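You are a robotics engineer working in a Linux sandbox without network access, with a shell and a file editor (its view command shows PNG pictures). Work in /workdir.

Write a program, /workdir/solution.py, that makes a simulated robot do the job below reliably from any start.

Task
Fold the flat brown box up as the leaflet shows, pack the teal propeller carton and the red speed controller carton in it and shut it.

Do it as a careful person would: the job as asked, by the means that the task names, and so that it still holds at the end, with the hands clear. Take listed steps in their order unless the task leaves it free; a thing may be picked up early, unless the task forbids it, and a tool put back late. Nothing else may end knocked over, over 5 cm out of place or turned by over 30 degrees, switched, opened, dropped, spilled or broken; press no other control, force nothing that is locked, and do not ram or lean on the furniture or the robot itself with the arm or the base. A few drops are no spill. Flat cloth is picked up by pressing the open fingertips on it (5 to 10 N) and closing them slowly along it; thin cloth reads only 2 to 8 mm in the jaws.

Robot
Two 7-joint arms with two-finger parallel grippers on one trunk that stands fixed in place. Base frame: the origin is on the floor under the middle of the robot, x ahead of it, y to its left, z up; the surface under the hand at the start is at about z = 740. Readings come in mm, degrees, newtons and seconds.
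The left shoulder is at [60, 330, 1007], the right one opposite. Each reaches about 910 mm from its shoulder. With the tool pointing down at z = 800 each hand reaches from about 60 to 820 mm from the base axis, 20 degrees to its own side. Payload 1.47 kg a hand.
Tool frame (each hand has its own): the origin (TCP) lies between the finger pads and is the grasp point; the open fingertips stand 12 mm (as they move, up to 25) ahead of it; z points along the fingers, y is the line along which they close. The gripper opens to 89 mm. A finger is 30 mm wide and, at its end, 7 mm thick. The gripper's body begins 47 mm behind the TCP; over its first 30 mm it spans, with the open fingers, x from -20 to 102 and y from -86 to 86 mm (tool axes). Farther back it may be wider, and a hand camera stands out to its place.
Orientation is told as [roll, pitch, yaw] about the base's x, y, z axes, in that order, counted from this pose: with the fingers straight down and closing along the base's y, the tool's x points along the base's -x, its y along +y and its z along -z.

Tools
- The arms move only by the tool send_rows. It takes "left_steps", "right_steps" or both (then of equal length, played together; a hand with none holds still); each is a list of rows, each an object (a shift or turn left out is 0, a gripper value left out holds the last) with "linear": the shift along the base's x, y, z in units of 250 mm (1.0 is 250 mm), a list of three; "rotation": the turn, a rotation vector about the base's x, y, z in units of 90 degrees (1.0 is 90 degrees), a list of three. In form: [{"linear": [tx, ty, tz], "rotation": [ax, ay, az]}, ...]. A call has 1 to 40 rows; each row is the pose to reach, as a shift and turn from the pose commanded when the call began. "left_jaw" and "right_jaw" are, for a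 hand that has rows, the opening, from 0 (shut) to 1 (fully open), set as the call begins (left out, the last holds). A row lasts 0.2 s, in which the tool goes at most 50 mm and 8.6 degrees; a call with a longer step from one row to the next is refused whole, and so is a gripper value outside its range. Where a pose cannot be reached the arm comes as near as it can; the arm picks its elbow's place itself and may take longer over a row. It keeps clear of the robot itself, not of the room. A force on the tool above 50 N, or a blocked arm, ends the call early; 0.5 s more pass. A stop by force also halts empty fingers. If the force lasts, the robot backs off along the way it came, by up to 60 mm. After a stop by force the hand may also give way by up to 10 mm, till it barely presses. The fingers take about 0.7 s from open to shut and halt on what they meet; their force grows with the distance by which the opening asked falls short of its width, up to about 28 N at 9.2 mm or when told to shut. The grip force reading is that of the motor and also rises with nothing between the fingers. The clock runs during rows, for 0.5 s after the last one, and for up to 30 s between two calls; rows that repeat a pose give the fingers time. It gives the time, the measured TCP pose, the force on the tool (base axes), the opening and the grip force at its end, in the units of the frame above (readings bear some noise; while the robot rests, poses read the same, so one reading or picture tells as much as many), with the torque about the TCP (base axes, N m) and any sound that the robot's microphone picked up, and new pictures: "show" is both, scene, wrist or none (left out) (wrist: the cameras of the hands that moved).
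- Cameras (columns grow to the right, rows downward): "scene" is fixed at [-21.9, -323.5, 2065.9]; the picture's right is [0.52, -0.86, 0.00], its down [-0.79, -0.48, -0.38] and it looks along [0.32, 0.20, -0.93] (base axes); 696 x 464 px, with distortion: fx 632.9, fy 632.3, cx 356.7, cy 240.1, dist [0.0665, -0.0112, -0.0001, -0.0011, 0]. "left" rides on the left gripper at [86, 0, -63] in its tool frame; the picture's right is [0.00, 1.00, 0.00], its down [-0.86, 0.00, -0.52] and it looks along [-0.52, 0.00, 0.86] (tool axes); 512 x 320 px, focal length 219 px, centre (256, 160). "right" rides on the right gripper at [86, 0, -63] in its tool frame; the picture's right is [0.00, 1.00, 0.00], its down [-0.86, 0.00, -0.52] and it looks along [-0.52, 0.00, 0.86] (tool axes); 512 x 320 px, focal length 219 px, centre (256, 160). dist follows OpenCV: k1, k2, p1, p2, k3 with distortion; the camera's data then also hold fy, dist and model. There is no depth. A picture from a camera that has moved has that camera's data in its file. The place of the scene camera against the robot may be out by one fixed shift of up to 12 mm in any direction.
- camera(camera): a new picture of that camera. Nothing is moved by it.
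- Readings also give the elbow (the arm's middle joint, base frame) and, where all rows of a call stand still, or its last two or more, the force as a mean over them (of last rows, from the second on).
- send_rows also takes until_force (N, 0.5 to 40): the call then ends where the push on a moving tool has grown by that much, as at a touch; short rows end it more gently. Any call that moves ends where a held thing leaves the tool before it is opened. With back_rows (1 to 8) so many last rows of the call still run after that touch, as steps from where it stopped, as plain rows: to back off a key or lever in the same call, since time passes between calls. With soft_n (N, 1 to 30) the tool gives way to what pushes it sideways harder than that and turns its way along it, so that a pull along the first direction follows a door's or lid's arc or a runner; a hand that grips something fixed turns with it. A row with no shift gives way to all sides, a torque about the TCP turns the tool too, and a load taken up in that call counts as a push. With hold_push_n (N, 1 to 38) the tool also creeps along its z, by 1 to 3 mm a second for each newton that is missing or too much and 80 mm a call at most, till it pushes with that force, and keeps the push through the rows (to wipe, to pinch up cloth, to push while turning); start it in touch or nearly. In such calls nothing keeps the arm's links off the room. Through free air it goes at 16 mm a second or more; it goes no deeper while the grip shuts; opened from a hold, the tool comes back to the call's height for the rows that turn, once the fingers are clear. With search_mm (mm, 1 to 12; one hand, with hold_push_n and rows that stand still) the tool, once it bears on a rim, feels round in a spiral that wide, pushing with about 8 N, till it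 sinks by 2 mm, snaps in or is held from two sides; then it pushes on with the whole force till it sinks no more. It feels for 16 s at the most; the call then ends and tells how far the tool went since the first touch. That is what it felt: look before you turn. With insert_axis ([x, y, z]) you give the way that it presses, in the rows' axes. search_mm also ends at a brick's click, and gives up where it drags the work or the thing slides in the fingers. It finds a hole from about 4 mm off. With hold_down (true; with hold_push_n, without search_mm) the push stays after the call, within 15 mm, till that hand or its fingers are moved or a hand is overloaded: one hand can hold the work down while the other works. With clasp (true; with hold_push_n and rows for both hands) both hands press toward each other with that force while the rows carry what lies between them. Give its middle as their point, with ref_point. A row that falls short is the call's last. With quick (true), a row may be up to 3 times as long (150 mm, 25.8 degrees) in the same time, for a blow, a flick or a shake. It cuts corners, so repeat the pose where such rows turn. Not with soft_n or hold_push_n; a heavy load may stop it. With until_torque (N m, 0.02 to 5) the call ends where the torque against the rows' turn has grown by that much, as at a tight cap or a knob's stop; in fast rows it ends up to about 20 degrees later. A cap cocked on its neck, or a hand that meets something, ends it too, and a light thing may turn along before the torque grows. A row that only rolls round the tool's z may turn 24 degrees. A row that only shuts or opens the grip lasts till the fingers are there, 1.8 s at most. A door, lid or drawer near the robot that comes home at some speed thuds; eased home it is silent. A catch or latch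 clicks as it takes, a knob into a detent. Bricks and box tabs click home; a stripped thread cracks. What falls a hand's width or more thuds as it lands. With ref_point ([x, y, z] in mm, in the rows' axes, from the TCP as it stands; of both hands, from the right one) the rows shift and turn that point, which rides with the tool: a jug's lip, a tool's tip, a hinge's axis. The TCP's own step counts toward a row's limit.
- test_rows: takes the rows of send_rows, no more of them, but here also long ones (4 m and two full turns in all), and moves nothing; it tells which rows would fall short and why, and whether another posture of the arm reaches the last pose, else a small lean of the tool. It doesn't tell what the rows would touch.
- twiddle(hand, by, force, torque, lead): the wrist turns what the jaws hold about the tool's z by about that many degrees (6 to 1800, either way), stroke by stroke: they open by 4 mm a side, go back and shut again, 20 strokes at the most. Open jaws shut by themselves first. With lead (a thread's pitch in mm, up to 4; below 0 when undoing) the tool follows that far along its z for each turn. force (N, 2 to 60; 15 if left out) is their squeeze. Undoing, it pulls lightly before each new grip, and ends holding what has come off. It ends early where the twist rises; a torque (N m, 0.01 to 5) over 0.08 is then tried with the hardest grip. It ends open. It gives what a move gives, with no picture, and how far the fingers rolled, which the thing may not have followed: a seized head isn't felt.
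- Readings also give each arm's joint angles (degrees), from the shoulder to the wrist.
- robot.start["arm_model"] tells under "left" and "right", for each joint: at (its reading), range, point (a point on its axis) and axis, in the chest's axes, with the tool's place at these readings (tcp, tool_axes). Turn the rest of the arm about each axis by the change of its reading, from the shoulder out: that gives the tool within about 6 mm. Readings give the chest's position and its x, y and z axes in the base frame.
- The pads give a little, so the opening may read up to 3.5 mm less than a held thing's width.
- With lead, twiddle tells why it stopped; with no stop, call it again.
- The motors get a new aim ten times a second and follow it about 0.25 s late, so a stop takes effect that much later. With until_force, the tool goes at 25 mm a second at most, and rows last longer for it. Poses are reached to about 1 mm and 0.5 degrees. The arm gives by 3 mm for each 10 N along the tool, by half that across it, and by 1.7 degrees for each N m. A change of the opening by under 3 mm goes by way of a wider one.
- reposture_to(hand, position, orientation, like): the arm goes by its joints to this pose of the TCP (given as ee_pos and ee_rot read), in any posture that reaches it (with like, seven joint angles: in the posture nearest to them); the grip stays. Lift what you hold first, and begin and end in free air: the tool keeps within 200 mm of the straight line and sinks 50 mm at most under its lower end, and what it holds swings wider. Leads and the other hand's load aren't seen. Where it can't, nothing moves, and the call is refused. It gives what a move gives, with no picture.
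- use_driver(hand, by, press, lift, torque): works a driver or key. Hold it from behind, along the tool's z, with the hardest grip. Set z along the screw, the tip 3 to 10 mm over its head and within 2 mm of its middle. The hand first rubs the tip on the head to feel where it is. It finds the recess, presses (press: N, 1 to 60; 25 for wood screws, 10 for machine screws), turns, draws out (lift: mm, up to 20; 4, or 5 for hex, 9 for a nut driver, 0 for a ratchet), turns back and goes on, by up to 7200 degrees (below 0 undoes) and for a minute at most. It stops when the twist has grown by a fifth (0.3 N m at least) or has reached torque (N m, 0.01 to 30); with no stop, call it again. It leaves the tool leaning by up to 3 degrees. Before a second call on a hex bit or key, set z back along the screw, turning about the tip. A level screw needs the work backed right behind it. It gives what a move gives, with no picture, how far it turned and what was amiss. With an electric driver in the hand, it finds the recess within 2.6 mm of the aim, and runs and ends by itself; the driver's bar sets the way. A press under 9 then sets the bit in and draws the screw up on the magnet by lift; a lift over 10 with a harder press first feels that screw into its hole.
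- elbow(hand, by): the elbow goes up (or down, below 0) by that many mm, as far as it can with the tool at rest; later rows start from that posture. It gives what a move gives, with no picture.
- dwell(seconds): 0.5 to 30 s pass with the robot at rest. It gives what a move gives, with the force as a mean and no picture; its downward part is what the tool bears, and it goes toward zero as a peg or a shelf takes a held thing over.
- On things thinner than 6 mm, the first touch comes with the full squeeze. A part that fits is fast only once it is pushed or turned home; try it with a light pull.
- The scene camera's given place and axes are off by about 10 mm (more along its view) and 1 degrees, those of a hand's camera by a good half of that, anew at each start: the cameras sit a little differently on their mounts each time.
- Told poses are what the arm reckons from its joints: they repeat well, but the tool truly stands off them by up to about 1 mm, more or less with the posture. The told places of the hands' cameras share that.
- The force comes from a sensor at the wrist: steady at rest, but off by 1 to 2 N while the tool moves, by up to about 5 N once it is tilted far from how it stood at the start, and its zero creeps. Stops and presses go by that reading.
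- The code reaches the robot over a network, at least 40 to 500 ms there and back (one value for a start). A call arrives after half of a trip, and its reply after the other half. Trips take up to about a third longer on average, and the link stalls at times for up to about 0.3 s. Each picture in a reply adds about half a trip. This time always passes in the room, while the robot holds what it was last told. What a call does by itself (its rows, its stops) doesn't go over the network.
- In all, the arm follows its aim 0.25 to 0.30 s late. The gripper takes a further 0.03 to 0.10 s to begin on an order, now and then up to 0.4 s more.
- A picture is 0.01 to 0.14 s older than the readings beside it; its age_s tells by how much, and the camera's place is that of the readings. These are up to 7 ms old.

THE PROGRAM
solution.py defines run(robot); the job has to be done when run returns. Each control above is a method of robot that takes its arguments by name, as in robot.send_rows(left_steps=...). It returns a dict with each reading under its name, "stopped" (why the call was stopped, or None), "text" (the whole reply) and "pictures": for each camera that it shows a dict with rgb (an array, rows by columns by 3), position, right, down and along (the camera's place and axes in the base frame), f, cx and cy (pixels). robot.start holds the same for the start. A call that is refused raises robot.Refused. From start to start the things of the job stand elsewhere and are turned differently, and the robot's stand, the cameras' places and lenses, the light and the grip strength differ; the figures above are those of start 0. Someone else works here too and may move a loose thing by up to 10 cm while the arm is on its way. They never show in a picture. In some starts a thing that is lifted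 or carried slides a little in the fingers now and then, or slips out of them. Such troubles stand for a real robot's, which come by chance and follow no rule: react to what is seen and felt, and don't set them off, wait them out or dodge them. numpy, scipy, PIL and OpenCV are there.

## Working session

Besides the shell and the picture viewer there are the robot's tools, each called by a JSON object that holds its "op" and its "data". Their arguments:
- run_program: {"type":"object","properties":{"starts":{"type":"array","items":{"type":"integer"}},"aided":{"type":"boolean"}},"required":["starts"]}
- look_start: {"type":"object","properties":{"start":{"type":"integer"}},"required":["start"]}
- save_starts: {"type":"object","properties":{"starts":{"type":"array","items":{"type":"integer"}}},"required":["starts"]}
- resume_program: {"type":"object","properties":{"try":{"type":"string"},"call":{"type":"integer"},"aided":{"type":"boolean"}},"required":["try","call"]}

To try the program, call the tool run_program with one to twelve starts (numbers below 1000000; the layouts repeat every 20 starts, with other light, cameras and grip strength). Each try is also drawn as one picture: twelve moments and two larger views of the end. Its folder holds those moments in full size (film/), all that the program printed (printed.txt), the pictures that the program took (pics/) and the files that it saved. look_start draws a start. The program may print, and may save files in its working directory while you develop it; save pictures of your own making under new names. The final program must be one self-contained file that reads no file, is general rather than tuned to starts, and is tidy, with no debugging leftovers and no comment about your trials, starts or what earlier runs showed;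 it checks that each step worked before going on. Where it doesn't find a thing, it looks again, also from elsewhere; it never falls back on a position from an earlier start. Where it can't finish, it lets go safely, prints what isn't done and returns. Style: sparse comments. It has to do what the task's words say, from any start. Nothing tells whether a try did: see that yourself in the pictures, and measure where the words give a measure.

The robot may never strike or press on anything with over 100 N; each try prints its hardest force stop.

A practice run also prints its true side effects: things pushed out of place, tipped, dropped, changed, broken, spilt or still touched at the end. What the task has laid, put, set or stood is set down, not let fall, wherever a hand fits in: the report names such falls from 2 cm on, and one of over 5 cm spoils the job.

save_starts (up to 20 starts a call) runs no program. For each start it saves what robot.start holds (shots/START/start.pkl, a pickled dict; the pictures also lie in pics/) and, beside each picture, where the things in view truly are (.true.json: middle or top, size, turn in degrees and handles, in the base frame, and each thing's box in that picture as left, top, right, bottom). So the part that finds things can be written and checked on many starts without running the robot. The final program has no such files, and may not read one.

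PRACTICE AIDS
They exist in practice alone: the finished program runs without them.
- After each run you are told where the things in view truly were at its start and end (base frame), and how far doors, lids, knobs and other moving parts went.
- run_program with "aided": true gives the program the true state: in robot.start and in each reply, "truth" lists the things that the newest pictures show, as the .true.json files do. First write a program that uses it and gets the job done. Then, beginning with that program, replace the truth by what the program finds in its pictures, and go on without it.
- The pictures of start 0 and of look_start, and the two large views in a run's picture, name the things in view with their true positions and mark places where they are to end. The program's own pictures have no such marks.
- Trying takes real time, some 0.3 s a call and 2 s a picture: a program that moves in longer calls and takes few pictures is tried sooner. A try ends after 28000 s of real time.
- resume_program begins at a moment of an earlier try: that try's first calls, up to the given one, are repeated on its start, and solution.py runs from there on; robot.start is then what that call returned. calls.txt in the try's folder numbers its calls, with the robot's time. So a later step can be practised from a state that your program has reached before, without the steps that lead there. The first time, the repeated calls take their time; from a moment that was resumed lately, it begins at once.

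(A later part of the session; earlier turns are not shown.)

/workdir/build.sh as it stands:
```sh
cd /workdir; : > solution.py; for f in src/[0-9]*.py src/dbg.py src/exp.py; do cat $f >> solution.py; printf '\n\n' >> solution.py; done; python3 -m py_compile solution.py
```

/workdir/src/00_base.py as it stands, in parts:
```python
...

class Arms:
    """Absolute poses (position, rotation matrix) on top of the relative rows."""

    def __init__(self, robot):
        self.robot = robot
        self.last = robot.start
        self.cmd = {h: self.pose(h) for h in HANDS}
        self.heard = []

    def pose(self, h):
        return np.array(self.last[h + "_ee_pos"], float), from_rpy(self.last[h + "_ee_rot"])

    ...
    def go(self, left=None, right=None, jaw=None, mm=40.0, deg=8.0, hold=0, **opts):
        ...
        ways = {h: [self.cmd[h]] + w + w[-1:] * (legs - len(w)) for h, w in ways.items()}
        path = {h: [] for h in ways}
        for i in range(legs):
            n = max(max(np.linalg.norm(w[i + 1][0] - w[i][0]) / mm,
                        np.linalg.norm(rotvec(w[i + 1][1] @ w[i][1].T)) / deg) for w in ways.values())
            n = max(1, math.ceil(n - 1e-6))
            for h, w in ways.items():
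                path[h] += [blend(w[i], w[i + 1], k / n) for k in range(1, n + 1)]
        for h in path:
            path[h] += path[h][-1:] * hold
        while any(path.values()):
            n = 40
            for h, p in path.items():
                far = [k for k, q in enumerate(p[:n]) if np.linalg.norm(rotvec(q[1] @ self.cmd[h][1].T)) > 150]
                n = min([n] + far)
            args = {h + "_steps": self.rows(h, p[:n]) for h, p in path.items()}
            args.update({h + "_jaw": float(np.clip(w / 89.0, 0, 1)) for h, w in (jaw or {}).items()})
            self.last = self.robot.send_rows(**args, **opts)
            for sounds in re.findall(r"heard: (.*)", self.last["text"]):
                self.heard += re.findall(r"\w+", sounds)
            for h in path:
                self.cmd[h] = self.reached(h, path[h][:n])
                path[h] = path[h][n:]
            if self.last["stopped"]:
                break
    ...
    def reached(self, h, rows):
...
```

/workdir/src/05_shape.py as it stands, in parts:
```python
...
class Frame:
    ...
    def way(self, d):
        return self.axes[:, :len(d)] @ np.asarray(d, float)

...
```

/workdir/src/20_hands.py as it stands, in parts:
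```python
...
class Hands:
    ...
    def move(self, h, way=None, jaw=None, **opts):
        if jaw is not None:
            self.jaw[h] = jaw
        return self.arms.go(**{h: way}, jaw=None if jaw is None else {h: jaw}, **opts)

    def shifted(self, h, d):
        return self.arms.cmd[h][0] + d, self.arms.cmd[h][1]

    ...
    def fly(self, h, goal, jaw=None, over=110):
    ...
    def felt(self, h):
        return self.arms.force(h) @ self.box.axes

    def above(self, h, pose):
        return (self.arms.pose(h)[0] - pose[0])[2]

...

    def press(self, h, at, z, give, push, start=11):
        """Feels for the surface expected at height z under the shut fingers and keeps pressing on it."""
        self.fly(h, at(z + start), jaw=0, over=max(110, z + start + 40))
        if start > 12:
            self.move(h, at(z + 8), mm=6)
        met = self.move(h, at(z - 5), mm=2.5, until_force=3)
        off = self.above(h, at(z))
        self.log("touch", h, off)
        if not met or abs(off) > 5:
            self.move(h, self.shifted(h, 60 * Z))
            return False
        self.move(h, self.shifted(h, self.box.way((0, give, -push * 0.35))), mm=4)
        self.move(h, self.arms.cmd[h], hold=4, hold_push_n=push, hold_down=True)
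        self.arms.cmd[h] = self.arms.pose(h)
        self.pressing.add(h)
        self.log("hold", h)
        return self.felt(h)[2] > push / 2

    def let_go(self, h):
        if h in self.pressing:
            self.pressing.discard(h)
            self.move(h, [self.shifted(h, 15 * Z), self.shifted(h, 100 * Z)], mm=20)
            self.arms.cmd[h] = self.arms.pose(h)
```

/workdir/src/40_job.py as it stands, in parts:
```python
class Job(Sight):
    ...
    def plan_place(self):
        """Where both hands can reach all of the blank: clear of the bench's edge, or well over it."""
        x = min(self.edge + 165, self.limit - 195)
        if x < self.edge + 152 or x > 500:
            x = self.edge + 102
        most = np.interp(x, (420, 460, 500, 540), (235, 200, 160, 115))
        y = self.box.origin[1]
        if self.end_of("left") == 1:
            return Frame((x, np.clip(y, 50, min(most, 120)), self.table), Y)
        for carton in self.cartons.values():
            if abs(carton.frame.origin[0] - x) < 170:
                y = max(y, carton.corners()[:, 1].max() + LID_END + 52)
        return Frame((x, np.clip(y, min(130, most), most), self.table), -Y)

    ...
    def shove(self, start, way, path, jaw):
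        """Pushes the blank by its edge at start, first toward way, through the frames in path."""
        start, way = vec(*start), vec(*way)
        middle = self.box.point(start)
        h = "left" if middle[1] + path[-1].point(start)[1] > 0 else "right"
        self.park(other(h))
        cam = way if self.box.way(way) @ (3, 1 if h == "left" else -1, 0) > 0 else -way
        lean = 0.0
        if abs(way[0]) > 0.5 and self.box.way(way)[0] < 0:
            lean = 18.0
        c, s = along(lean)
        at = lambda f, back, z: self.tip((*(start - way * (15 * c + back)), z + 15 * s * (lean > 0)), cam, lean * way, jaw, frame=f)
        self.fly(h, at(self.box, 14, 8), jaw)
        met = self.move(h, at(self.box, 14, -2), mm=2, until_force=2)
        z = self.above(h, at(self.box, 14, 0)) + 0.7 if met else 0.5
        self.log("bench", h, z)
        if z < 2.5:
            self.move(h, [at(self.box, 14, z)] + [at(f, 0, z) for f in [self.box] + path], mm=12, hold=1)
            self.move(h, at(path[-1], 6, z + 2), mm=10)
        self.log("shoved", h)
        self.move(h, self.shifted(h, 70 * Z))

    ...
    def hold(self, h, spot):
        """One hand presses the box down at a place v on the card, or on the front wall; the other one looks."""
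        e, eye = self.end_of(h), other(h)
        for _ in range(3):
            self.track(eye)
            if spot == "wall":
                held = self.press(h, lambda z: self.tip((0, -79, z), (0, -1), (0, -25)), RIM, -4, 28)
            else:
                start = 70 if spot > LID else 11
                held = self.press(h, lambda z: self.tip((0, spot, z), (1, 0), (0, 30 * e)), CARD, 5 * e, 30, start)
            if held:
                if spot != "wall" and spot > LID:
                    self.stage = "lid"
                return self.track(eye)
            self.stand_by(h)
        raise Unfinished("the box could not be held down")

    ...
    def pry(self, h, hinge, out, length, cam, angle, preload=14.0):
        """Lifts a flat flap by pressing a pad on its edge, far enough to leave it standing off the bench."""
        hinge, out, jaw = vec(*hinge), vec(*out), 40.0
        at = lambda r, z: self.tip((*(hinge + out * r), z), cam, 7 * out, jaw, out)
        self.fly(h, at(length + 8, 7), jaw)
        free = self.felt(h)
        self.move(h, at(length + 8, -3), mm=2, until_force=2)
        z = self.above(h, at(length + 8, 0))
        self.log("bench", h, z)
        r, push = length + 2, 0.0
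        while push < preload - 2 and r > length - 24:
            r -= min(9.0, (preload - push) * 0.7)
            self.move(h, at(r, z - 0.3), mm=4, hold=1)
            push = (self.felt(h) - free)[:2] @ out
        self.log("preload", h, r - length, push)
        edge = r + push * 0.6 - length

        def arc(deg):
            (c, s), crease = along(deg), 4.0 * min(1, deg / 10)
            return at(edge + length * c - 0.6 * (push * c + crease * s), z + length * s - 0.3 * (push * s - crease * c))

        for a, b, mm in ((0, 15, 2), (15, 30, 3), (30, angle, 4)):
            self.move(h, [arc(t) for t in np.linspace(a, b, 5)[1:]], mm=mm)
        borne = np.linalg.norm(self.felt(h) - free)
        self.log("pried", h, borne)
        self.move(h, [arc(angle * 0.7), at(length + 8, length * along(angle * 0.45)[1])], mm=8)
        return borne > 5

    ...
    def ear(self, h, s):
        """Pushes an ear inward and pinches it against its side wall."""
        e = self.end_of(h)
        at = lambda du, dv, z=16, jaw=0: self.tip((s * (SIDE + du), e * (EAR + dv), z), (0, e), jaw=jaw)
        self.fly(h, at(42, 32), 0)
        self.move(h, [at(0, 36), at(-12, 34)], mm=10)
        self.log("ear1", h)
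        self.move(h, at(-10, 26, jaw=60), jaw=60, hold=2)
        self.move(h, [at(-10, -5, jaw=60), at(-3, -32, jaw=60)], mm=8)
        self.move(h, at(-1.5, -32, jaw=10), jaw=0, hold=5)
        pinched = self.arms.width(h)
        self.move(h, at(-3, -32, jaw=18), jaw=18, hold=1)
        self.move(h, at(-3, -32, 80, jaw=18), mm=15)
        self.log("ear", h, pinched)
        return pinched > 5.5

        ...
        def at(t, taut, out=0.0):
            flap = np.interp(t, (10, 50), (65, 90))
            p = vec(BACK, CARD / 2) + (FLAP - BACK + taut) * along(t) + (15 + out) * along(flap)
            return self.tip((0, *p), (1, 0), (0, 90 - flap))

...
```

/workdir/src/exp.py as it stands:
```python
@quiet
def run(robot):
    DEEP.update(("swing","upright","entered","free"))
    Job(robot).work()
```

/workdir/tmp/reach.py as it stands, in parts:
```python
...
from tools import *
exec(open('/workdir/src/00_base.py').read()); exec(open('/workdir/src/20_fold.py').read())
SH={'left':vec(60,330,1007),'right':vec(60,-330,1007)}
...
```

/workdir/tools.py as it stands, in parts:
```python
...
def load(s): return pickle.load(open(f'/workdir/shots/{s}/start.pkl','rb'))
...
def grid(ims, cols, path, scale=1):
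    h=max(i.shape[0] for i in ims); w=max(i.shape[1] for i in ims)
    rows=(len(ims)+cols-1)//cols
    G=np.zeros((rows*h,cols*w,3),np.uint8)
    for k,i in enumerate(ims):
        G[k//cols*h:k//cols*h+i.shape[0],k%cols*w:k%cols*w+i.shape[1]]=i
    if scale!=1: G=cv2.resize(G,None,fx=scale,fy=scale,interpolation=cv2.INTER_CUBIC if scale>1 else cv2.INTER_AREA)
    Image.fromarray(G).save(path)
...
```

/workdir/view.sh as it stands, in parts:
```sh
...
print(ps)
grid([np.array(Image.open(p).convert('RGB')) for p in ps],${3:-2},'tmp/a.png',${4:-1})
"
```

```bash
cd /workdir && for s in 0 4; do grep -B9 -A3 " fly r" runs/045_start$s/log.txt | cut -c1-330; done; grep -A26 "swing r 0" runs/045_start5/log.txt | cut -c1-150; grep -B4 -A3 "held thing" runs/045_start5/log.txt | cut -c1-150
```

```text
187s back l  [-107.1 -29.9 81.8] F [-0.0 -0.1 0.0] sR=87 efR=-37 ebR=-37 box [1.0 -0.0] 0 
195s ear1 l  [73.9 -107.9 15.6] F [1.0 -0.4 -0.3] sL=93 efL=46 box [0.0 0.0] 0 
204s ear l 9.6  [82.9 -41.1 80.4] F [-0.2 -0.1 0.3] sL=85 efL=95 box [0.0 0.0] 0 
212s ear1 l  [-74.5 -107.5 15.8] F [-1.3 -0.5 -0.2] sR=92 efR=47 box [0.0 0.0] 0 
222s ear l 9.6  [-84.7 -41.6 80.2] F [0.0 0.2 0.1] sR=83 efR=95 box [-1.0 -1.0] 0 
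236s touch l 2.2 stopped [-0.2 -16.1 5.2] F [0.5 -0.2 1.1]  box [0.0 0.0] 0 
239s hold l  [-0.3 -16.3 3.1] F [-9.5 2.0 34.6]  box [0.0 0.0] 0 
249s ear1 r  [72.9 108.2 13.9] F [0.8 0.4 0.5] sL=92 ebL=49 box [1.0 -0.0] 0 
260s ear r 9.3  [82.5 42.1 77.6] F [-0.2 0.0 0.2] sL=87 ebL=94 box [2.0 -0.0] 0 
266s fly r t_elbow: [137.1, -246.1, 1282.0]
right joints allow a turn about the tool's z of: [20.0, -360.0]
chest position: [0.1, 0.2, 1007.0]
chest axes: [[1.0, 0.0, 0.0], [0.0, 1.0, -0.0001], [0.0, 0.0001, 1.0]]
205s back l  [-106.7 29.5 81.9] F [0.2 0.0 -0.9] sL=87 efL=-37 ebL=-37 box [0.0 0.0] 0 
213s ear1 l  [74.9 107.3 16.3] F [1.9 0.1 -0.5] sR=92 ebR=46 box [0.0 0.0] 0 
222s ear l 9.6  [83.6 40.9 79.8] F [0.4 -0.1 -0.7] sR=84 ebR=94 box [0.0 0.0] 0 
232s ear1 l  [-73.9 107.6 15.0] F [-0.6 0.5 -1.4] sL=91 ebL=47 box [0.0 0.0] 0 
241s ear l 9.6  [-82.3 41.5 80.0] F [0.3 0.0 -0.8] sL=87 ebL=95 box [0.0 0.0] 0 
255s touch l 2.2 stopped [1.1 40.3 5.2] F [0.2 0.1 -0.7]  box [0.0 0.0] 0 
258s hold l  [1.7 40.8 3.3] F [-12.2 0.6 34.5]  box [1.0 0.0] 0 
268s ear1 r  [75.0 -107.1 16.5] F [1.0 -0.5 -0.2] sR=92 efR=46 box [0.0 0.0] 0 
277s ear r 9.6  [83.5 -41.0 80.7] F [-0.2 0.3 -0.3] sR=86 efR=94 box [1.0 0.0] 0 
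283s fly r  -116.9, 1161.7]
right joints allow a turn about the tool's z of: [70.0, -310.0]
chest position: [-0.2, -0.1, 1007.1]
chest axes: [[1.0, -0.0001, 0.0001], [0.0001, 1.0, 0.0001], [-0.0001, -0.0001, 1.0]]
385s swing r 0  [0.7 278.0 17.6] F [-1.2 4.3 2.7] bw=1 lid=-2 flap=65 box [1.0 1.0] 0 
390s left r  [-0.2 292.1 134.6] F [-0.7 -0.1 -0.6] bw=6 flap=32 box [2.0 2.0] 0 
402s touch l 2.2 stopped [0.3 158.1 5.2] F [-0.3 -0.4 0.6] lid=-0 box [-3.0 -1.1] 1 8
405s hold l  [0.3 158.2 3.6] F [-10.3 -9.4 29.5]  box [-3.0 -1.1] 0 8
410s bench r 0.3 stopped [110.9 197.3 2.6] F [-0.7 -0.5 -0.3]  box [0.0 0.0] 0 8
413s preload r -9.4 13.7  [102.1 198.6 6.7] F [12.9 -1.8 -0.3] wL=6 box [0.0 0.0] 0 8
418s pried r 6.9  [84.5 199.1 36.5] F [5.7 -0.0 2.2] wL=55 box [-0.0 1.0] 0 8
429s swept r 3.9  [29.0 216.1 9.4] F [-0.6 1.0 3.9] wL=172 box [0.0 0.0] 0 8
433s back r  [94.8 214.9 73.9] F [-0.8 -0.5 -0.4] wL=92 box [0.0 0.0] 0 8
437s bench r -2.4 stopped [-110.8 198.2 -0.0] F [-0.7 -0.8 0.3]  box [0.0 0.0] 0 8
439s preload r -7.0 17.1  [-105.5 197.9 -0.3] F [-18.0 0.8 8.7]  box [0.0 0.0] 0 8
444s pried r 0.6  [-82.0 197.7 28.7] F [-0.5 -0.3 0.1]  box [0.0 0.0] 0 8
454s swept r 0.8  [-28.0 215.0 9.9] F [-0.6 -0.1 -0.6]  box [0.0 0.0] 0 8
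457s back r  [-94.9 215.1 73.0] F [-0.8 -0.1 -0.2]  box [0.0 0.0] 0 8
460s bench r -2.4 stopped [-111.0 198.0 -0.0] F [-0.6 -0.3 -0.4]  box [1.0 0.0] 0 8
462s preload r -7.0 16.8  [-105.3 197.6 -0.2] F [-17.6 0.9 7.5]  box [1.0 0.0] 0 8
469s pried r 0.6  [-82.2 198.4 28.7] F [-0.5 -0.3 -0.2]  box [1.0 1.0] 0 8
478s swept r 0.6  [-28.3 215.2 9.1] F [-0.9 -0.5 -0.2]  box [0.0 0.0] 0 8
482s back r  [-95.3 215.1 72.7] F [-0.6 -0.4 -0.4]  box [0.0 0.0] 0 8
485s bench r -2.4 stopped [-111.3 198.2 -0.0] F [-0.8 0.1 1.4]  box [0.0 0.0] 0 8
488s preload r -8.8 20.6  [-106.0 197.8 -0.2] F [-20.8 2.2 9.9]  box [0.0 0.0] 0 8
493s pried r 0.5  [-81.7 197.7 27.7] F [-0.7 -0.7 -0.3]  box [0.0 0.0] 0 8
502s swept r 0.5  [-28.9 215.1 9.8] F [-0.9 -0.6 0.0]  box [0.0 0.0] 0 8
506s back r  [-95.1 215.4 73.0] F [-0.7 -0.5 0.0]  box [0.0 0.0] 0 8
Traceback (most recent call last):
  File "solution.py", line 821, in g
    try: f(robot)
135s swept l 14.7  [27.9 -30.9 17.5] F [5.8 -1.2 14.0] sL=160 efL=-76 ebL=-76 box [0.0 0.0] 0 
138s back l  [106.0 -31.2 81.7] F [0.5 -0.1 -0.1] sL=88 efL=-37 ebL=-37 box [0.0 0.0] 0 
143s bench l -1.7 stopped [-124.1 -10.4 0.6] F [0.4 -0.4 -0.1]  box [0.0 0.0] 0 
147s preload l -12.5 13.6  [-109.9 -11.8 -0.1] F [-13.3 -2.3 7.0]  box [4.0 -1.0] 0 
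  ! 148s pry ['stopped in row 5 (left hand): the held thing left the tool; the commanded pose is now the measured one'] stopped in row 5 (left hand): 
153s pried l 8.0  [-89.7 -10.5 36.6] F [-6.8 -2.5 2.8] sR=53 box [6.0 -1.0] 0 
167s swept l 18.8  [-27.7 -30.3 17.6] F [-10.1 -3.9 15.2] sR=161 efR=-77 ebR=-77 box [0.0 0.0] 0 
171s back l  [-105.9 -30.4 81.7] F [0.1 -0.5 0.0] sR=85 efR=-37 ebR=-37 box [0.0 0.0] 0 
```

View /workdir/runs/045_start0/film.png

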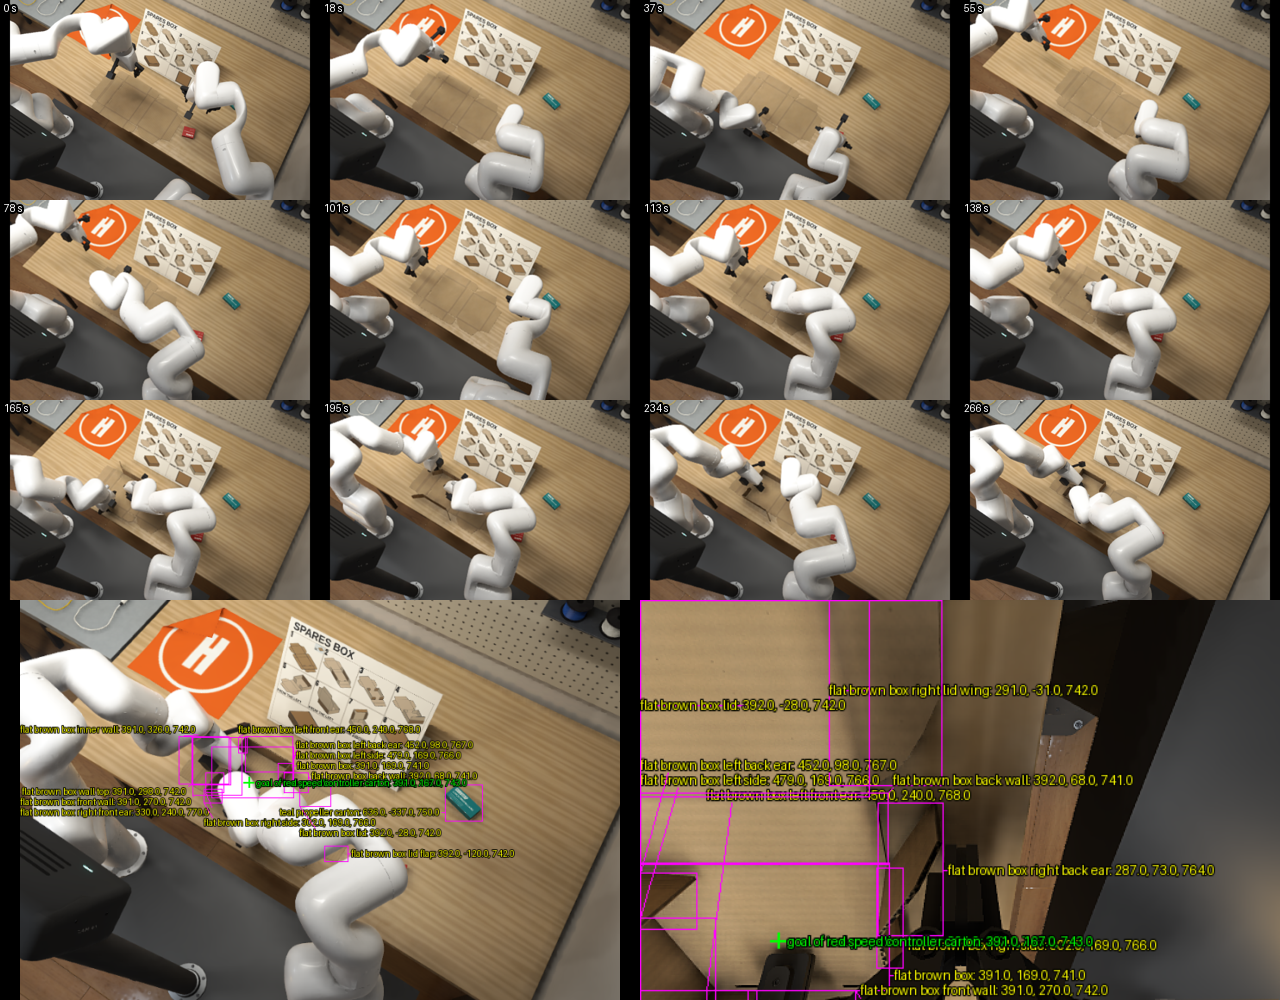

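```bash
cd /workdir && python3 - <<'EOF'
s=open('src/00_base.py').read()
s=s.replace('''            for h in path:
                self.cmd[h] = self.reached(h, path[h][:n])
                path[h] = path[h][n:]
            if self.last["stopped"]:
                break
        return self.last["stopped"]
''','''            for h in path:
                self.cmd[h] = self.reached(h, path[h][:n])
            why = self.last["stopped"]
            if why and "left the tool" in why:
                n, why = max(1, stop_row(why) - 1), None
            if why:
                return why
            path = {h: p[n:] for h, p in path.items()}
''')
s=s.replace('''        row = re.search(r"row (\\d+)", why)
        if not row or "on the row's line" not in why:
            return self.pose(h)
        rows = [self.cmd[h]] + rows[:int(row.group(1))]''','''        if "on the row's line" not in why:
            return self.pose(h)
        rows = [self.cmd[h]] + rows[:stop_row(why)]''')
s=s.replace('''class Arms:''','''def stop_row(why):
    row = re.search(r"row (\\d+)", why)
    return int(row.group(1)) if row else 1


class Arms:''')
open('src/00_base.py','w').write(s)

s=open('src/20_hands.py').read()
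a=s.index('    def press(self'); b=s.index('    def let_go')
s=s[:a]+'''    def feel(self, h, at, z, depth=2.0):
        """Presses lightly on a surface expected at height z; gives the height at which it is met, or None."""
        free = self.felt(h)[2]
        stopped = self.move(h, at(z - depth), mm=4, hold=2, until_force=15)
        if stopped or self.felt(h)[2] - free > 1.5:
            return self.above(h, at(0))

    def press(self, h, at, z, push, start=11):
        """Sets the shut fingers on the surface expected at height z and keeps pressing straight down on it."""
        self.fly(h, at(z + start), jaw=0, over=max(110, z + start + 40))
        free = self.felt(h)
        if start > 12:
            self.move(h, at(z + 8), mm=6)
        met = self.feel(h, at, z, 1.0)
        met = self.feel(h, at, z, 4.5) if met is None else met
        self.log("touch", h, met)
        if met is None or abs(met - z) > 5:
            self.move(h, self.shifted(h, 60 * Z))
            return False
        self.move(h, at(met - 0.33 * push), mm=4, hold=1)
        for _ in range(2):
            aside = (self.felt(h) - free)[:2]
            self.move(h, self.shifted(h, self.box.way(0.5 * aside)), mm=4, hold=1)
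        self.log("eased", h)
        self.move(h, self.arms.cmd[h], hold=3, hold_push_n=push, hold_down=True)
        self.arms.cmd[h] = self.arms.pose(h)
        self.pressing.add(h)
        self.log("hold", h)
        return self.felt(h)[2] > push / 2

'''+s[b:]
open('src/20_hands.py','w').write(s)

s=open('src/40_job.py').read()
s=s.replace('''        met = self.move(h, at(self.box, 14, -2), mm=2, until_force=2)
        z = self.above(h, at(self.box, 14, 0)) + 0.7 if met else 0.5
''','''        z = self.feel(h, lambda z: at(self.box, 14, z), 0)
        z = 0.8 if z is None else z + 1
''').replace("if z < 2.5:","if z < 3:")
s=s.replace("RIM, -4, 28)","RIM, 28)").replace("CARD, 5 * e, 30, start)","CARD, 28, start)")
s=s.replace('''        self.move(h, at(length + 8, -3), mm=2, until_force=2)
        z = self.above(h, at(length + 8, 0))
''','''        z = self.feel(h, lambda z: at(length + 8, z), 0)
        z = 0.8 if z is None else z + 0.2
''')
s=s.replace('''        self.fly(h, at(42, 32), 0)
        self.move(h, [at(0, 36), at(-12, 34)], mm=10)''','''        self.fly(h, at(47, 14), 0)
        self.move(h, [at(32, 28), at(0, 36), at(-12, 34)], mm=10)''')
s=s.replace("x = self.edge + 102","x = self.edge + 98")
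open('src/40_job.py','w').write(s)
EOF
./build.sh; python3 - <<'EOF'
import pickle
from tools import *
S=pickle.load(open('runs/045_start5/shots.pkl','rb'))
print([(i,s['hand'][0],s['stage'],''.join(p[0] for p in s['pressing'])) for i,s in enumerate(S)])
ims=[]
for i in (0,1,6,7,8,9,10,11,12,13,14,15):
    im=S[i]['pic']['rgb'].copy(); cv2.putText(im,f"{i} {S[i]['hand']} {S[i]['stage']}",(5,15),0,.5,(0,255,0),1); ims.append(im)
grid(ims,3,'tmp/a.png')
print({k:(v if k!='rgb' else v.shape) for k,v in S[0]['pic'].items()})
EOF
```

```text
[(0, 'l', 'flat', ''), (1, 'r', 'flat', ''), (2, 'r', 'flat', ''), (3, 'r', 'flat', ''), (4, 'l', 'flat', ''), (5, 'l', 'flat', ''), (6, 'r', 'flat', ''), (7, 'r', 'flat', ''), (8, 'r', 'flat', ''), (9, 'l', 'flat', ''), (10, 'l', 'flat', ''), (11, 'l', 'flat', ''), (12, 'l', 'flat', ''), (13, 'l', 'flat', 'r'), (14, 'l', 'flat', 'r'), (15, 'l', 'side', 'r'), (16, 'l', 'sides', 'r'), (17, 'l', 'sides', 'r'), (18, 'r', 'sides', ''), (19, 'r', 'sides', 'l'), (20, 'r', 'sides', 'l'), (21, 'r', 'sides', 'l'), (22, 'l', 'ears', ''), (23, 'l', 'ears', 'r'), (24, 'l', 'ears', 'r'), (25, 'l', 'ears', 'r'), (26, 'r', 'tray', ''), (27, 'r', 'tray', 'l'), (28, 'r', 'tray', 'l'), (29, 'r', 'open', 'l'), (30, 'r', 'lid', 'l'), (31, 'r', 'lid', 'l'), (32, 'r', 'lid', 'l'), (33, 'r', 'lid', 'l'), (34, 'r', 'lid', 'l')]
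{'position': array([ 489.1,  201.2, 1107.9]), 'right': array([-0.0024, -1.    ,  0.0035]), 'down': array([-0.9809,  0.003 ,  0.1948]), 'along': array([-0.1948, -0.003 , -0.9809]), 'f': 218.6, 'cx': 256.0, 'cy': 160.0, 'age_s': 0.022, 'rgb': (320, 512, 3)}
```

View /workdir/tmp/a.png

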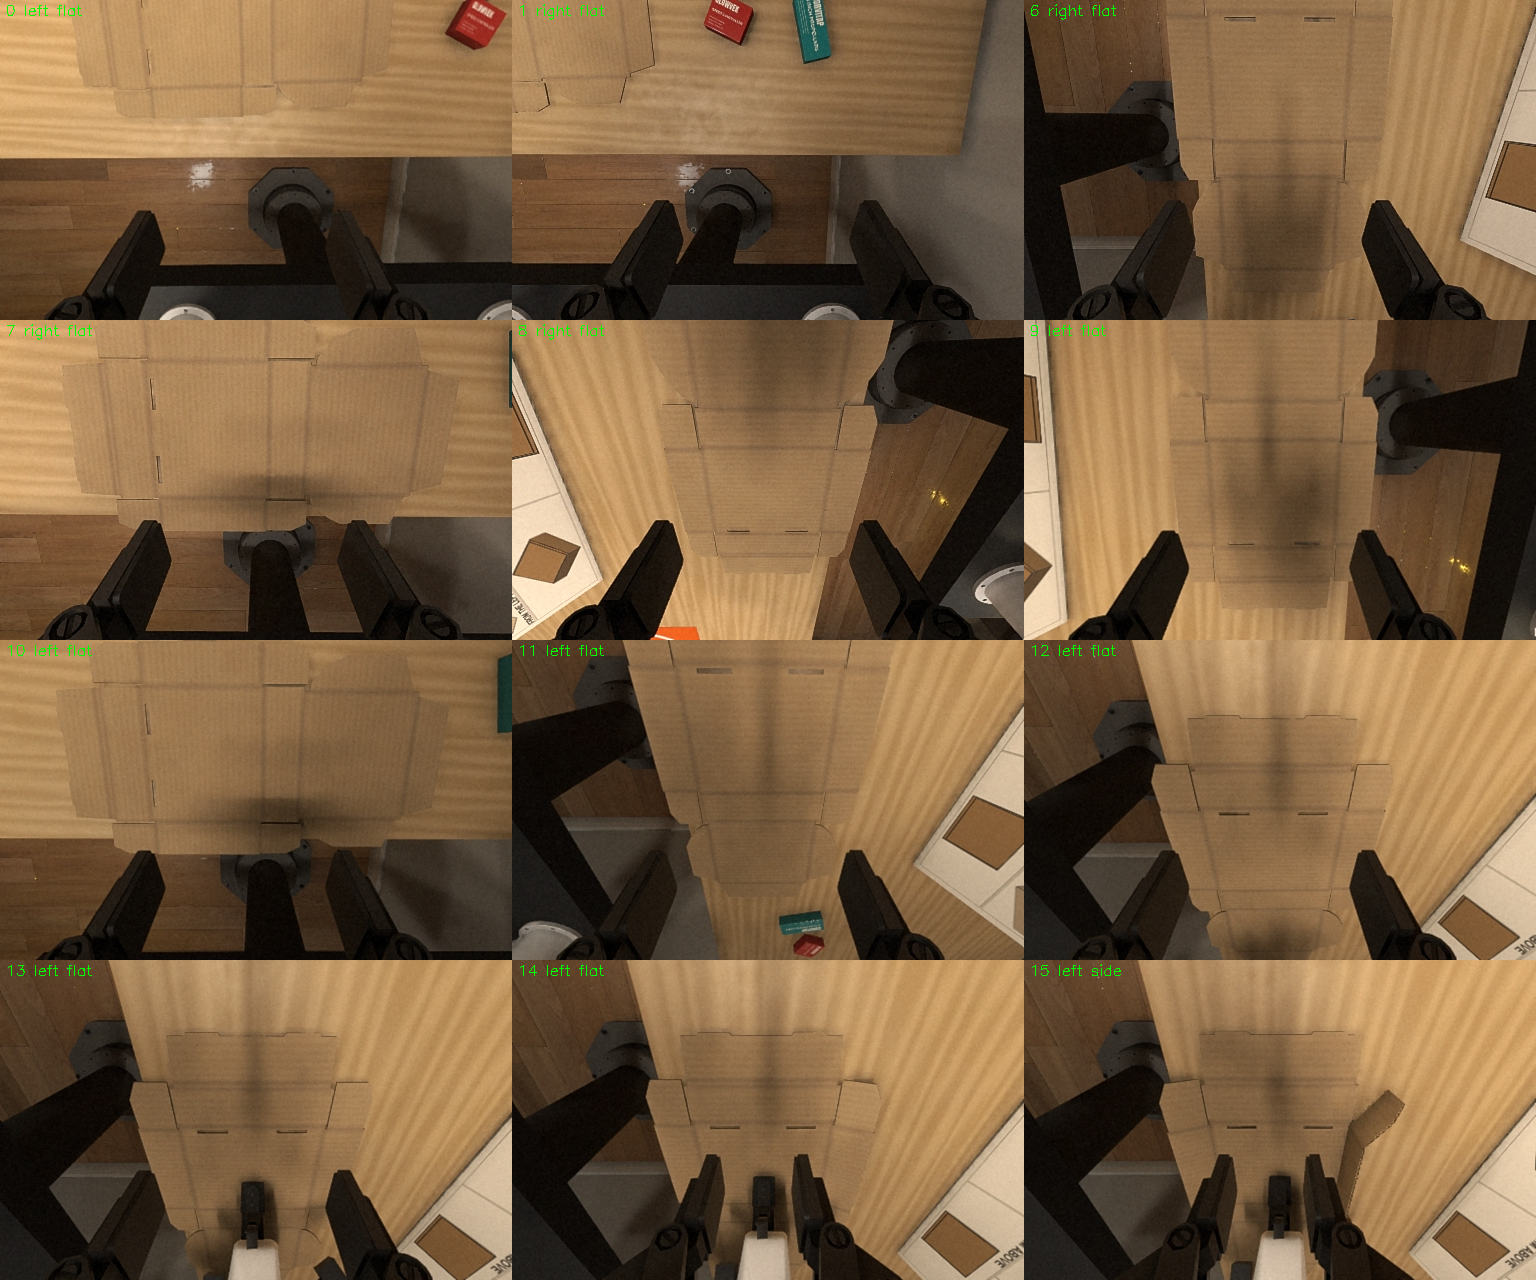

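{"op": "run_program", "data": {"starts": [0,4,5,7], "aided": true}}

```text
start 0: the program ran to its end; ended at 684 s after 326 calls; force stops 1, the hardest at 50 N; side effects: none; picture: runs/046_start0/film.png
truly, at the start (base frame, mm): flat brown box middle [351.0, 137.0, 741.0], turned 180.0 degrees; teal propeller carton middle [636.0, -337.0, 750.0], turned -108.0 degrees; flat brown box inside top [351.0, 136.0, 743.0], turned 180.0 degrees; red speed controller carton middle [369.0, -232.0, 750.0], turned 106.0 degrees; flat brown box lid flap middle [348.0, -151.0, 741.0], turned to 0.0 degrees (shut 90.0, open 0.0); flat brown box back wall middle [350.0, 36.0, 741.0], turned to -0.0 degrees (shut 90.0, open 0.0); flat brown box left side middle [462.0, 136.0, 741.0], turned to 0.0 degrees (shut 90.0, open 0.0); flat brown box left back ear middle [461.0, 36.0, 741.0], turned to 0.0 degrees (shut 90.0, open 0.0); flat brown box left lid wing middle [450.0, -64.0, 741.0], turned to 0.0 degrees (shut 90.0, open 0.0); flat brown box lid middle [349.0, -60.0, 741.0], turned to 0.0 degrees (shut 90.0, open 0.0); flat brown box front wall middle [352.0, 239.0, 741.0], turned to -0.0 degrees (shut 90.0, open 0.0); flat brown box right side middle [240.0, 138.0, 741.0], turned to -0.0 degrees (shut 90.0, open 0.0); flat brown box right back ear middle [239.0, 38.0, 741.0], turned to 0.0 degrees (shut 90.0, open 0.0); flat brown box left front ear middle [463.0, 239.0, 741.0], turned to -0.0 degrees (shut 90.0, open 0.0); flat brown box wall top middle [352.0, 266.0, 741.0], turned to -0.0 degrees (shut 90.0, open 0.0); flat brown box right lid wing middle [248.0, -62.0, 741.0], turned to 0.0 degrees (shut 90.0, open 0.0)
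truly, at the end (base frame, mm): flat brown box wall top middle [386.0, 243.0, 791.0], turned to 78.3 degrees (shut 90.0, open 0.0); flat brown box lid flap middle [386.0, 235.0, 772.0], turned to 87.6 degrees (shut 90.0, open 0.0); flat brown box front wall middle [386.0, 247.0, 766.0], turned to 89.5 degrees (shut 90.0, open 0.0); flat brown box inner wall middle [386.0, 240.0, 768.0], turned to 100.6 degrees (shut 90.0, open 0.0); flat brown box back wall middle [386.0, 92.0, 766.0], turned to 87.4 degrees (shut 90.0, open 0.0); flat brown box lid middle [386.0, 163.0, 791.0], turned to 92.0 degrees (shut 90.0, open 0.0); flat brown box right lid wing middle [306.0, 166.0, 773.0], turned to 94.2 degrees (shut 90.0, open 0.0); flat brown box right side middle [299.0, 170.0, 766.0], turned to 89.1 degrees (shut 90.0, open 0.0); flat brown box left side middle [473.0, 170.0, 766.0], turned to 89.2 degrees (shut 90.0, open 0.0); box leaflet middle [673.0, 35.0, 873.0], turned -91.0 degrees; landing pad middle [666.0, 520.0, 741.0], its own corners [[508.0, 687.0, 741.0], [505.0, 360.0, 741.0], [835.0, 362.0, 741.0], [725.0, 543.0, 741.0]], 88% lying open
truly, parts that move: flat brown box lid flap turns from 90 (shut) to 0 (open) degrees: 0 at the start, -0.4 to 133.8 on the way, 87.6 at the end; flat brown box back wall turns from 90 (shut) to 0 (open) degrees: -0 at the start, -0.1 to 90.6 on the way, 87.4 at the end; flat brown box left side turns from 90 (shut) to 0 (open) degrees: 0 at the start, 0 to 160.2 on the way, 89.2 at the end; flat brown box left back ear turns from 90 (shut) to 0 (open) degrees: 0 at the start, -75.4 to 172 on the way, 89.4 at the end; flat brown box left lid wing turns from 90 (shut) to 0 (open) degrees: 0 at the start, 0 to 172 on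 the way, 94.1 at the end; flat brown box lid turns from 90 (shut) to 0 (open) degrees: 0 at the start, -1.6 to 92 on the way, 92 at the end; flat brown box front wall turns from 90 (shut) to 0 (open) degrees: -0 at the start, -0.2 to 90.7 on the way, 89.5 at the end; flat brown box right side turns from 90 (shut) to 0 (open) degrees: -0 at the start, -0 to 160.5 on the way, 89.1 at the end

start 4: the program ran to its end; ended at 697 s after 325 calls; force stops 0; side effects: none; picture: runs/046_start4/film.png
truly, at the start (base frame, mm): flat brown box middle [411.0, 163.0, 741.0], turned 7.0 degrees; teal propeller carton middle [511.0, -212.0, 750.0], turned -48.0 degrees; flat brown box inside top [411.0, 165.0, 743.0], turned 7.0 degrees; red speed controller carton middle [391.0, -289.0, 750.0], turned 107.0 degrees; flat brown box right side middle [522.0, 176.0, 741.0], turned to 0.0 degrees (shut 90.0, open 0.0); flat brown box back wall middle [400.0, 264.0, 741.0], turned to -0.0 degrees (shut 90.0, open 0.0); flat brown box front wall middle [423.0, 63.0, 741.0], turned to -0.0 degrees (shut 90.0, open 0.0); flat brown box left side middle [301.0, 150.0, 741.0], turned to 0.0 degrees (shut 90.0, open 0.0); flat brown box right back ear middle [510.0, 276.0, 741.0], turned to 0.0 degrees (shut 90.0, open 0.0); flat brown box wall top middle [426.0, 35.0, 741.0], turned to -0.0 degrees (shut 90.0, open 0.0); flat brown box right front ear middle [533.0, 74.0, 741.0], turned to -0.0 degrees (shut 90.0, open 0.0); flat brown box left back ear middle [289.0, 251.0, 741.0], turned to 0.0 degrees (shut 90.0, open 0.0); flat brown box inner wall middle [429.0, 8.0, 741.0], turned to -0.0 degrees (shut 90.0, open 0.0); flat brown box left front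 ear middle [313.0, 49.0, 741.0], turned to -0.0 degrees (shut 90.0, open 0.0); flat brown box lid middle [389.0, 359.0, 741.0], turned to 0.0 degrees (shut 90.0, open 0.0); flat brown box right lid wing middle [488.0, 374.0, 741.0], turned to 0.0 degrees (shut 90.0, open 0.0)
truly, at the end (base frame, mm): flat brown box middle [429.0, 134.0, 741.0], turned -1.0 degrees; flat brown box wall top middle [428.0, 60.0, 791.0], turned to 81.0 degrees (shut 90.0, open 0.0); flat brown box lid flap middle [428.0, 69.0, 772.0], turned to 87.6 degrees (shut 90.0, open 0.0); flat brown box front wall middle [427.0, 57.0, 766.0], turned to 89.5 degrees (shut 90.0, open 0.0); flat brown box back wall middle [431.0, 211.0, 766.0], turned to 87.4 degrees (shut 90.0, open 0.0); flat brown box lid middle [429.0, 141.0, 791.0], turned to 92.0 degrees (shut 90.0, open 0.0); flat brown box left lid wing middle [349.0, 140.0, 773.0], turned to 96.1 degrees (shut 90.0, open 0.0); flat brown box right side middle [516.0, 132.0, 766.0], turned to 89.2 degrees (shut 90.0, open 0.0); flat brown box left side middle [342.0, 136.0, 766.0], turned to 89.2 degrees (shut 90.0, open 0.0); box leaflet middle [758.0, -14.0, 873.0], turned -74.0 degrees; landing pad middle [716.0, 520.0, 741.0], its own corners [[558.0, 687.0, 741.0], [556.0, 360.0, 741.0], [885.0, 362.0, 741.0], [775.0, 543.0, 741.0]], 88% lying open
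truly, parts that move: flat brown box right side turns from 90 (shut) to 0 (open) degrees: 0 at the start, 0 to 159.9 on the way, 89.2 at the end; flat brown box back wall turns from 90 (shut) to 0 (open) degrees: -0 at the start, -0 to 90.7 on the way, 87.4 at the end; flat brown box front wall turns from 90 (shut) to 0 (open) degrees: -0 at the start, -0.2 to 91.1 on the way, 89.5 at the end; flat brown box left side turns from 90 (shut) to 0 (open) degrees: 0 at the start, 0 to 159.9 on the way, 89.2 at the end; flat brown box right back ear turns from 90 (shut) to 0 (open) degrees: 0 at the start, -74.2 to 172 on the way, 89.9 at the end; flat brown box wall top turns from 90 (shut) to 0 (open) degrees: -0 at the start, -0 to 81.7 on the way, 81 at the end; flat brown box right front ear turns from 90 (shut) to 0 (open) degrees: -0 at the start, -74.2 to 172 on the way, 89.6 at the end; flat brown box left back ear turns from 90 (shut) to 0 (open) degrees: 0 at the start, -74.5 to 172 on the way, 89.8 at the end

start 5: the program ran to its end; ended at 598 s after 338 calls; force stops 0; side effects: none; picture: runs/046_start5/film.png
truly, at the start (base frame, mm): flat brown box middle [624.0, 290.0, 741.0], turned -179.0 degrees; teal propeller carton middle [616.0, -267.0, 750.0], turned -167.0 degrees; flat brown box inside top [624.0, 289.0, 743.0], turned -179.0 degrees; red speed controller carton middle [628.0, -143.0, 750.0], turned -115.0 degrees; flat brown box right side middle [513.0, 288.0, 741.0], turned to 0.0 degrees (shut 90.0, open 0.0); flat brown box right back ear middle [515.0, 187.0, 741.0], turned to 0.0 degrees (shut 90.0, open 0.0); flat brown box right front ear middle [511.0, 390.0, 741.0], turned to -0.0 degrees (shut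 90.0, open 0.0); flat brown box back wall middle [626.0, 189.0, 741.0], turned to -0.0 degrees (shut 90.0, open 0.0); flat brown box right lid wing middle [528.0, 88.0, 741.0], turned to 0.0 degrees (shut 90.0, open 0.0); flat brown box front wall middle [622.0, 392.0, 741.0], turned to -0.0 degrees (shut 90.0, open 0.0); flat brown box lid flap middle [630.0, 2.0, 741.0], turned to 0.0 degrees (shut 90.0, open 0.0); flat brown box wall top middle [621.0, 419.0, 741.0], turned to -0.0 degrees (shut 90.0, open 0.0); flat brown box lid middle [628.0, 93.0, 741.0], turned to 0.0 degrees (shut 90.0, open 0.0); flat brown box inner wall middle [620.0, 447.0, 741.0], turned to 0.0 degrees (shut 90.0, open 0.0); flat brown box left side middle [735.0, 293.0, 741.0], turned to 0.0 degrees (shut 90.0, open 0.0); flat brown box left back ear middle [737.0, 192.0, 741.0], turned to 0.0 degrees (shut 90.0, open 0.0)
truly, at the end (base frame, mm): flat brown box middle [536.0, 136.0, 741.0], turned -179.0 degrees; flat brown box wall top middle [535.0, 209.0, 791.0], turned to 79.5 degrees (shut 90.0, open 0.0); flat brown box lid flap middle [535.0, 201.0, 772.0], turned to 87.5 degrees (shut 90.0, open 0.0); flat brown box front wall middle [535.0, 212.0, 766.0], turned to 89.5 degrees (shut 90.0, open 0.0); flat brown box inner wall middle [535.0, 205.0, 768.0], turned to 99.5 degrees (shut 90.0, open 0.0); flat brown box back wall middle [537.0, 58.0, 766.0], turned to 87.4 degrees (shut 90.0, open 0.0); flat brown box lid middle [536.0, 128.0, 791.0], turned to 92.1 degrees (shut 90.0, open 0.0); flat brown box right lid wing middle [455.0, 131.0, 772.0], turned to 92.3 degrees (shut 90.0, open 0.0); flat brown box left side middle [623.0, 137.0, 766.0], turned to 89.1 degrees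 (shut 90.0, open 0.0); flat brown box right side middle [449.0, 134.0, 766.0], turned to 89.1 degrees (shut 90.0, open 0.0); box leaflet middle [920.0, 100.0, 873.0], turned -98.0 degrees
truly, parts that move: flat brown box right side turns from 90 (shut) to 0 (open) degrees: 0 at the start, 0 to 160.5 on the way, 89.1 at the end; flat brown box right back ear turns from 90 (shut) to 0 (open) degrees: 0 at the start, -76.4 to 172.1 on the way, 89.7 at the end; flat brown box right front ear turns from 90 (shut) to 0 (open) degrees: -0 at the start, -76.4 to 172.1 on the way, 89.6 at the end; flat brown box back wall turns from 90 (shut) to 0 (open) degrees: -0 at the start, -0 to 90.6 on the way, 87.4 at the end; flat brown box right lid wing turns from 90 (shut) to 0 (open) degrees: 0 at the start, 0 to 171.3 on the way, 92.3 at the end; flat brown box front wall turns from 90 (shut) to 0 (open) degrees: -0 at the start, -0.1 to 91.1 on the way, 89.5 at the end; flat brown box lid flap turns from 90 (shut) to 0 (open) degrees: 0 at the start, -0.6 to 131.7 on the way, 87.5 at the end; flat brown box wall top turns from 90 (shut) to 0 (open) degrees: -0 at the start, -0 to 80.9 on the way, 79.5 at the end

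start 7: the program ran to its end; ended at 228 s after 108 calls; force stops 0; side effects: spares box is still touched; picture: runs/046_start7/film.png
truly, at the start (base frame, mm): flat brown box middle [454.0, 142.0, 741.0], turned -152.0 degrees; teal propeller carton middle [604.0, -225.0, 750.0], turned -118.0 degrees; flat brown box inside top [455.0, 141.0, 743.0], turned -152.0 degrees; red speed controller carton middle [378.0, -196.0, 750.0], turned 174.0 degrees; flat brown box front wall middle [406.0, 232.0, 741.0], turned to -0.0 degrees (shut 90.0, open 0.0); flat brown box wall top middle [393.0, 256.0, 741.0], turned to -0.0 degrees (shut 90.0, open 0.0); flat brown box right side middle [356.0, 90.0, 741.0], turned to 0.0 degrees (shut 90.0, open 0.0); flat brown box inner wall middle [380.0, 280.0, 741.0], turned to 0.0 degrees (shut 90.0, open 0.0); flat brown box right front ear middle [308.0, 180.0, 741.0], turned to -0.0 degrees (shut 90.0, open 0.0); flat brown box left side middle [552.0, 195.0, 741.0], turned to 0.0 degrees (shut 90.0, open 0.0); flat brown box left front ear middle [504.0, 285.0, 741.0], turned to -0.0 degrees (shut 90.0, open 0.0); flat brown box back wall middle [502.0, 53.0, 741.0], turned to -0.0 degrees (shut 90.0, open 0.0); flat brown box right lid wing middle [460.0, -82.0, 741.0], turned to 0.0 degrees (shut 90.0, open 0.0); flat brown box right back ear middle [404.0, 1.0, 741.0], turned to 0.0 degrees (shut 90.0, open 0.0); flat brown box left back ear middle [600.0, 106.0, 741.0], turned to 0.0 degrees (shut 90.0, open 0.0); flat brown box lid flap middle [591.0, -112.0, 741.0], turned to 0.0 degrees (shut 90.0, open 0.0)
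truly, at the end (base frame, mm): flat brown box middle [464.0, 202.0, 741.0], turned -179.0 degrees; teal propeller carton middle [604.0, -225.0, 750.0], turned -118.0 degrees; flat brown box inside top [464.0, 201.0, 743.0], turned -179.0 degrees; flat brown box back wall middle [465.0, 101.0, 742.0], turned to 0.2 degrees (shut 90.0, open 0.0); flat brown box left side middle [552.0, 203.0, 766.0], turned to 86.2 degrees (shut 90.0, open 0.0); flat brown box right side middle [353.0, 201.0, 742.0], turned to 0.1 degrees (shut 90.0, open 0.0); flat brown box left back ear middle [569.0, 108.0, 765.0], turned to -35.5 degrees (shut 90.0, open 0.0); flat brown box right front ear middle [352.0, 304.0, 742.0], turned to 0.1 degrees (shut 90.0, open 0.0); flat brown box front wall middle [463.0, 304.0, 742.0], turned to 0.0 degrees (shut 90.0, open 0.0); flat brown box right back ear middle [354.0, 100.0, 742.0], turned to 0.2 degrees (shut 90.0, open 0.0); flat brown box wall top middle [462.0, 331.0, 742.0], turned to -0.0 degrees (shut 90.0, open 0.0); flat brown box left front ear middle [568.0, 300.0, 765.0], turned to -35.5 degrees (shut 90.0, open 0.0); flat brown box lid middle [466.0, 5.0, 742.0], turned to -0.2 degrees (shut 90.0, open 0.0); flat brown box inner wall middle [462.0, 359.0, 742.0], turned to -0.0 degrees (shut 90.0, open 0.0); flat brown box left lid wing middle [567.0, 3.0, 742.0], turned to 0.0 degrees (shut 90.0, open 0.0); flat brown box right lid wing middle [365.0, 1.0, 742.0], turned to 0.0 degrees (shut 90.0, open 0.0)
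truly, parts that move: flat brown box front wall turns from 90 (shut) to 0 (open) degrees: -0 at the start, -0 to 0.1 on the way, 0 at the end; flat brown box wall top turns from 90 (shut) to 0 (open) degrees: -0 at the start, -0 to -0 on the way, -0 at the end; flat brown box right side turns from 90 (shut) to 0 (open) degrees: 0 at the start, 0 to 0.1 on the way, 0.1 at the end; flat brown box inner wall turns from 90 (shut) to 0 (open) degrees: 0 at the start, 0 to 0 on the way, -0 at the end; flat brown box right front ear turns from 90 (shut) to 0 (open) degrees: -0 at the start, -0 to 0.1 on the way, 0.1 at the end; flat brown box left side turns from 90 (shut) to 0 (open) degrees: 0 at the start, 0 to 160 on the way, 86.2 at the end; flat brown box left front ear turns from 90 (shut) to 0 (open) degrees: -0 at the start, -74.6 to 0.1 on the way, -35.5 at the end; flat brown box back wall turns from 90 (shut) to 0 (open) degrees: -0 at the start, -0 to 0.2 on the way, 0.2 at the end
```

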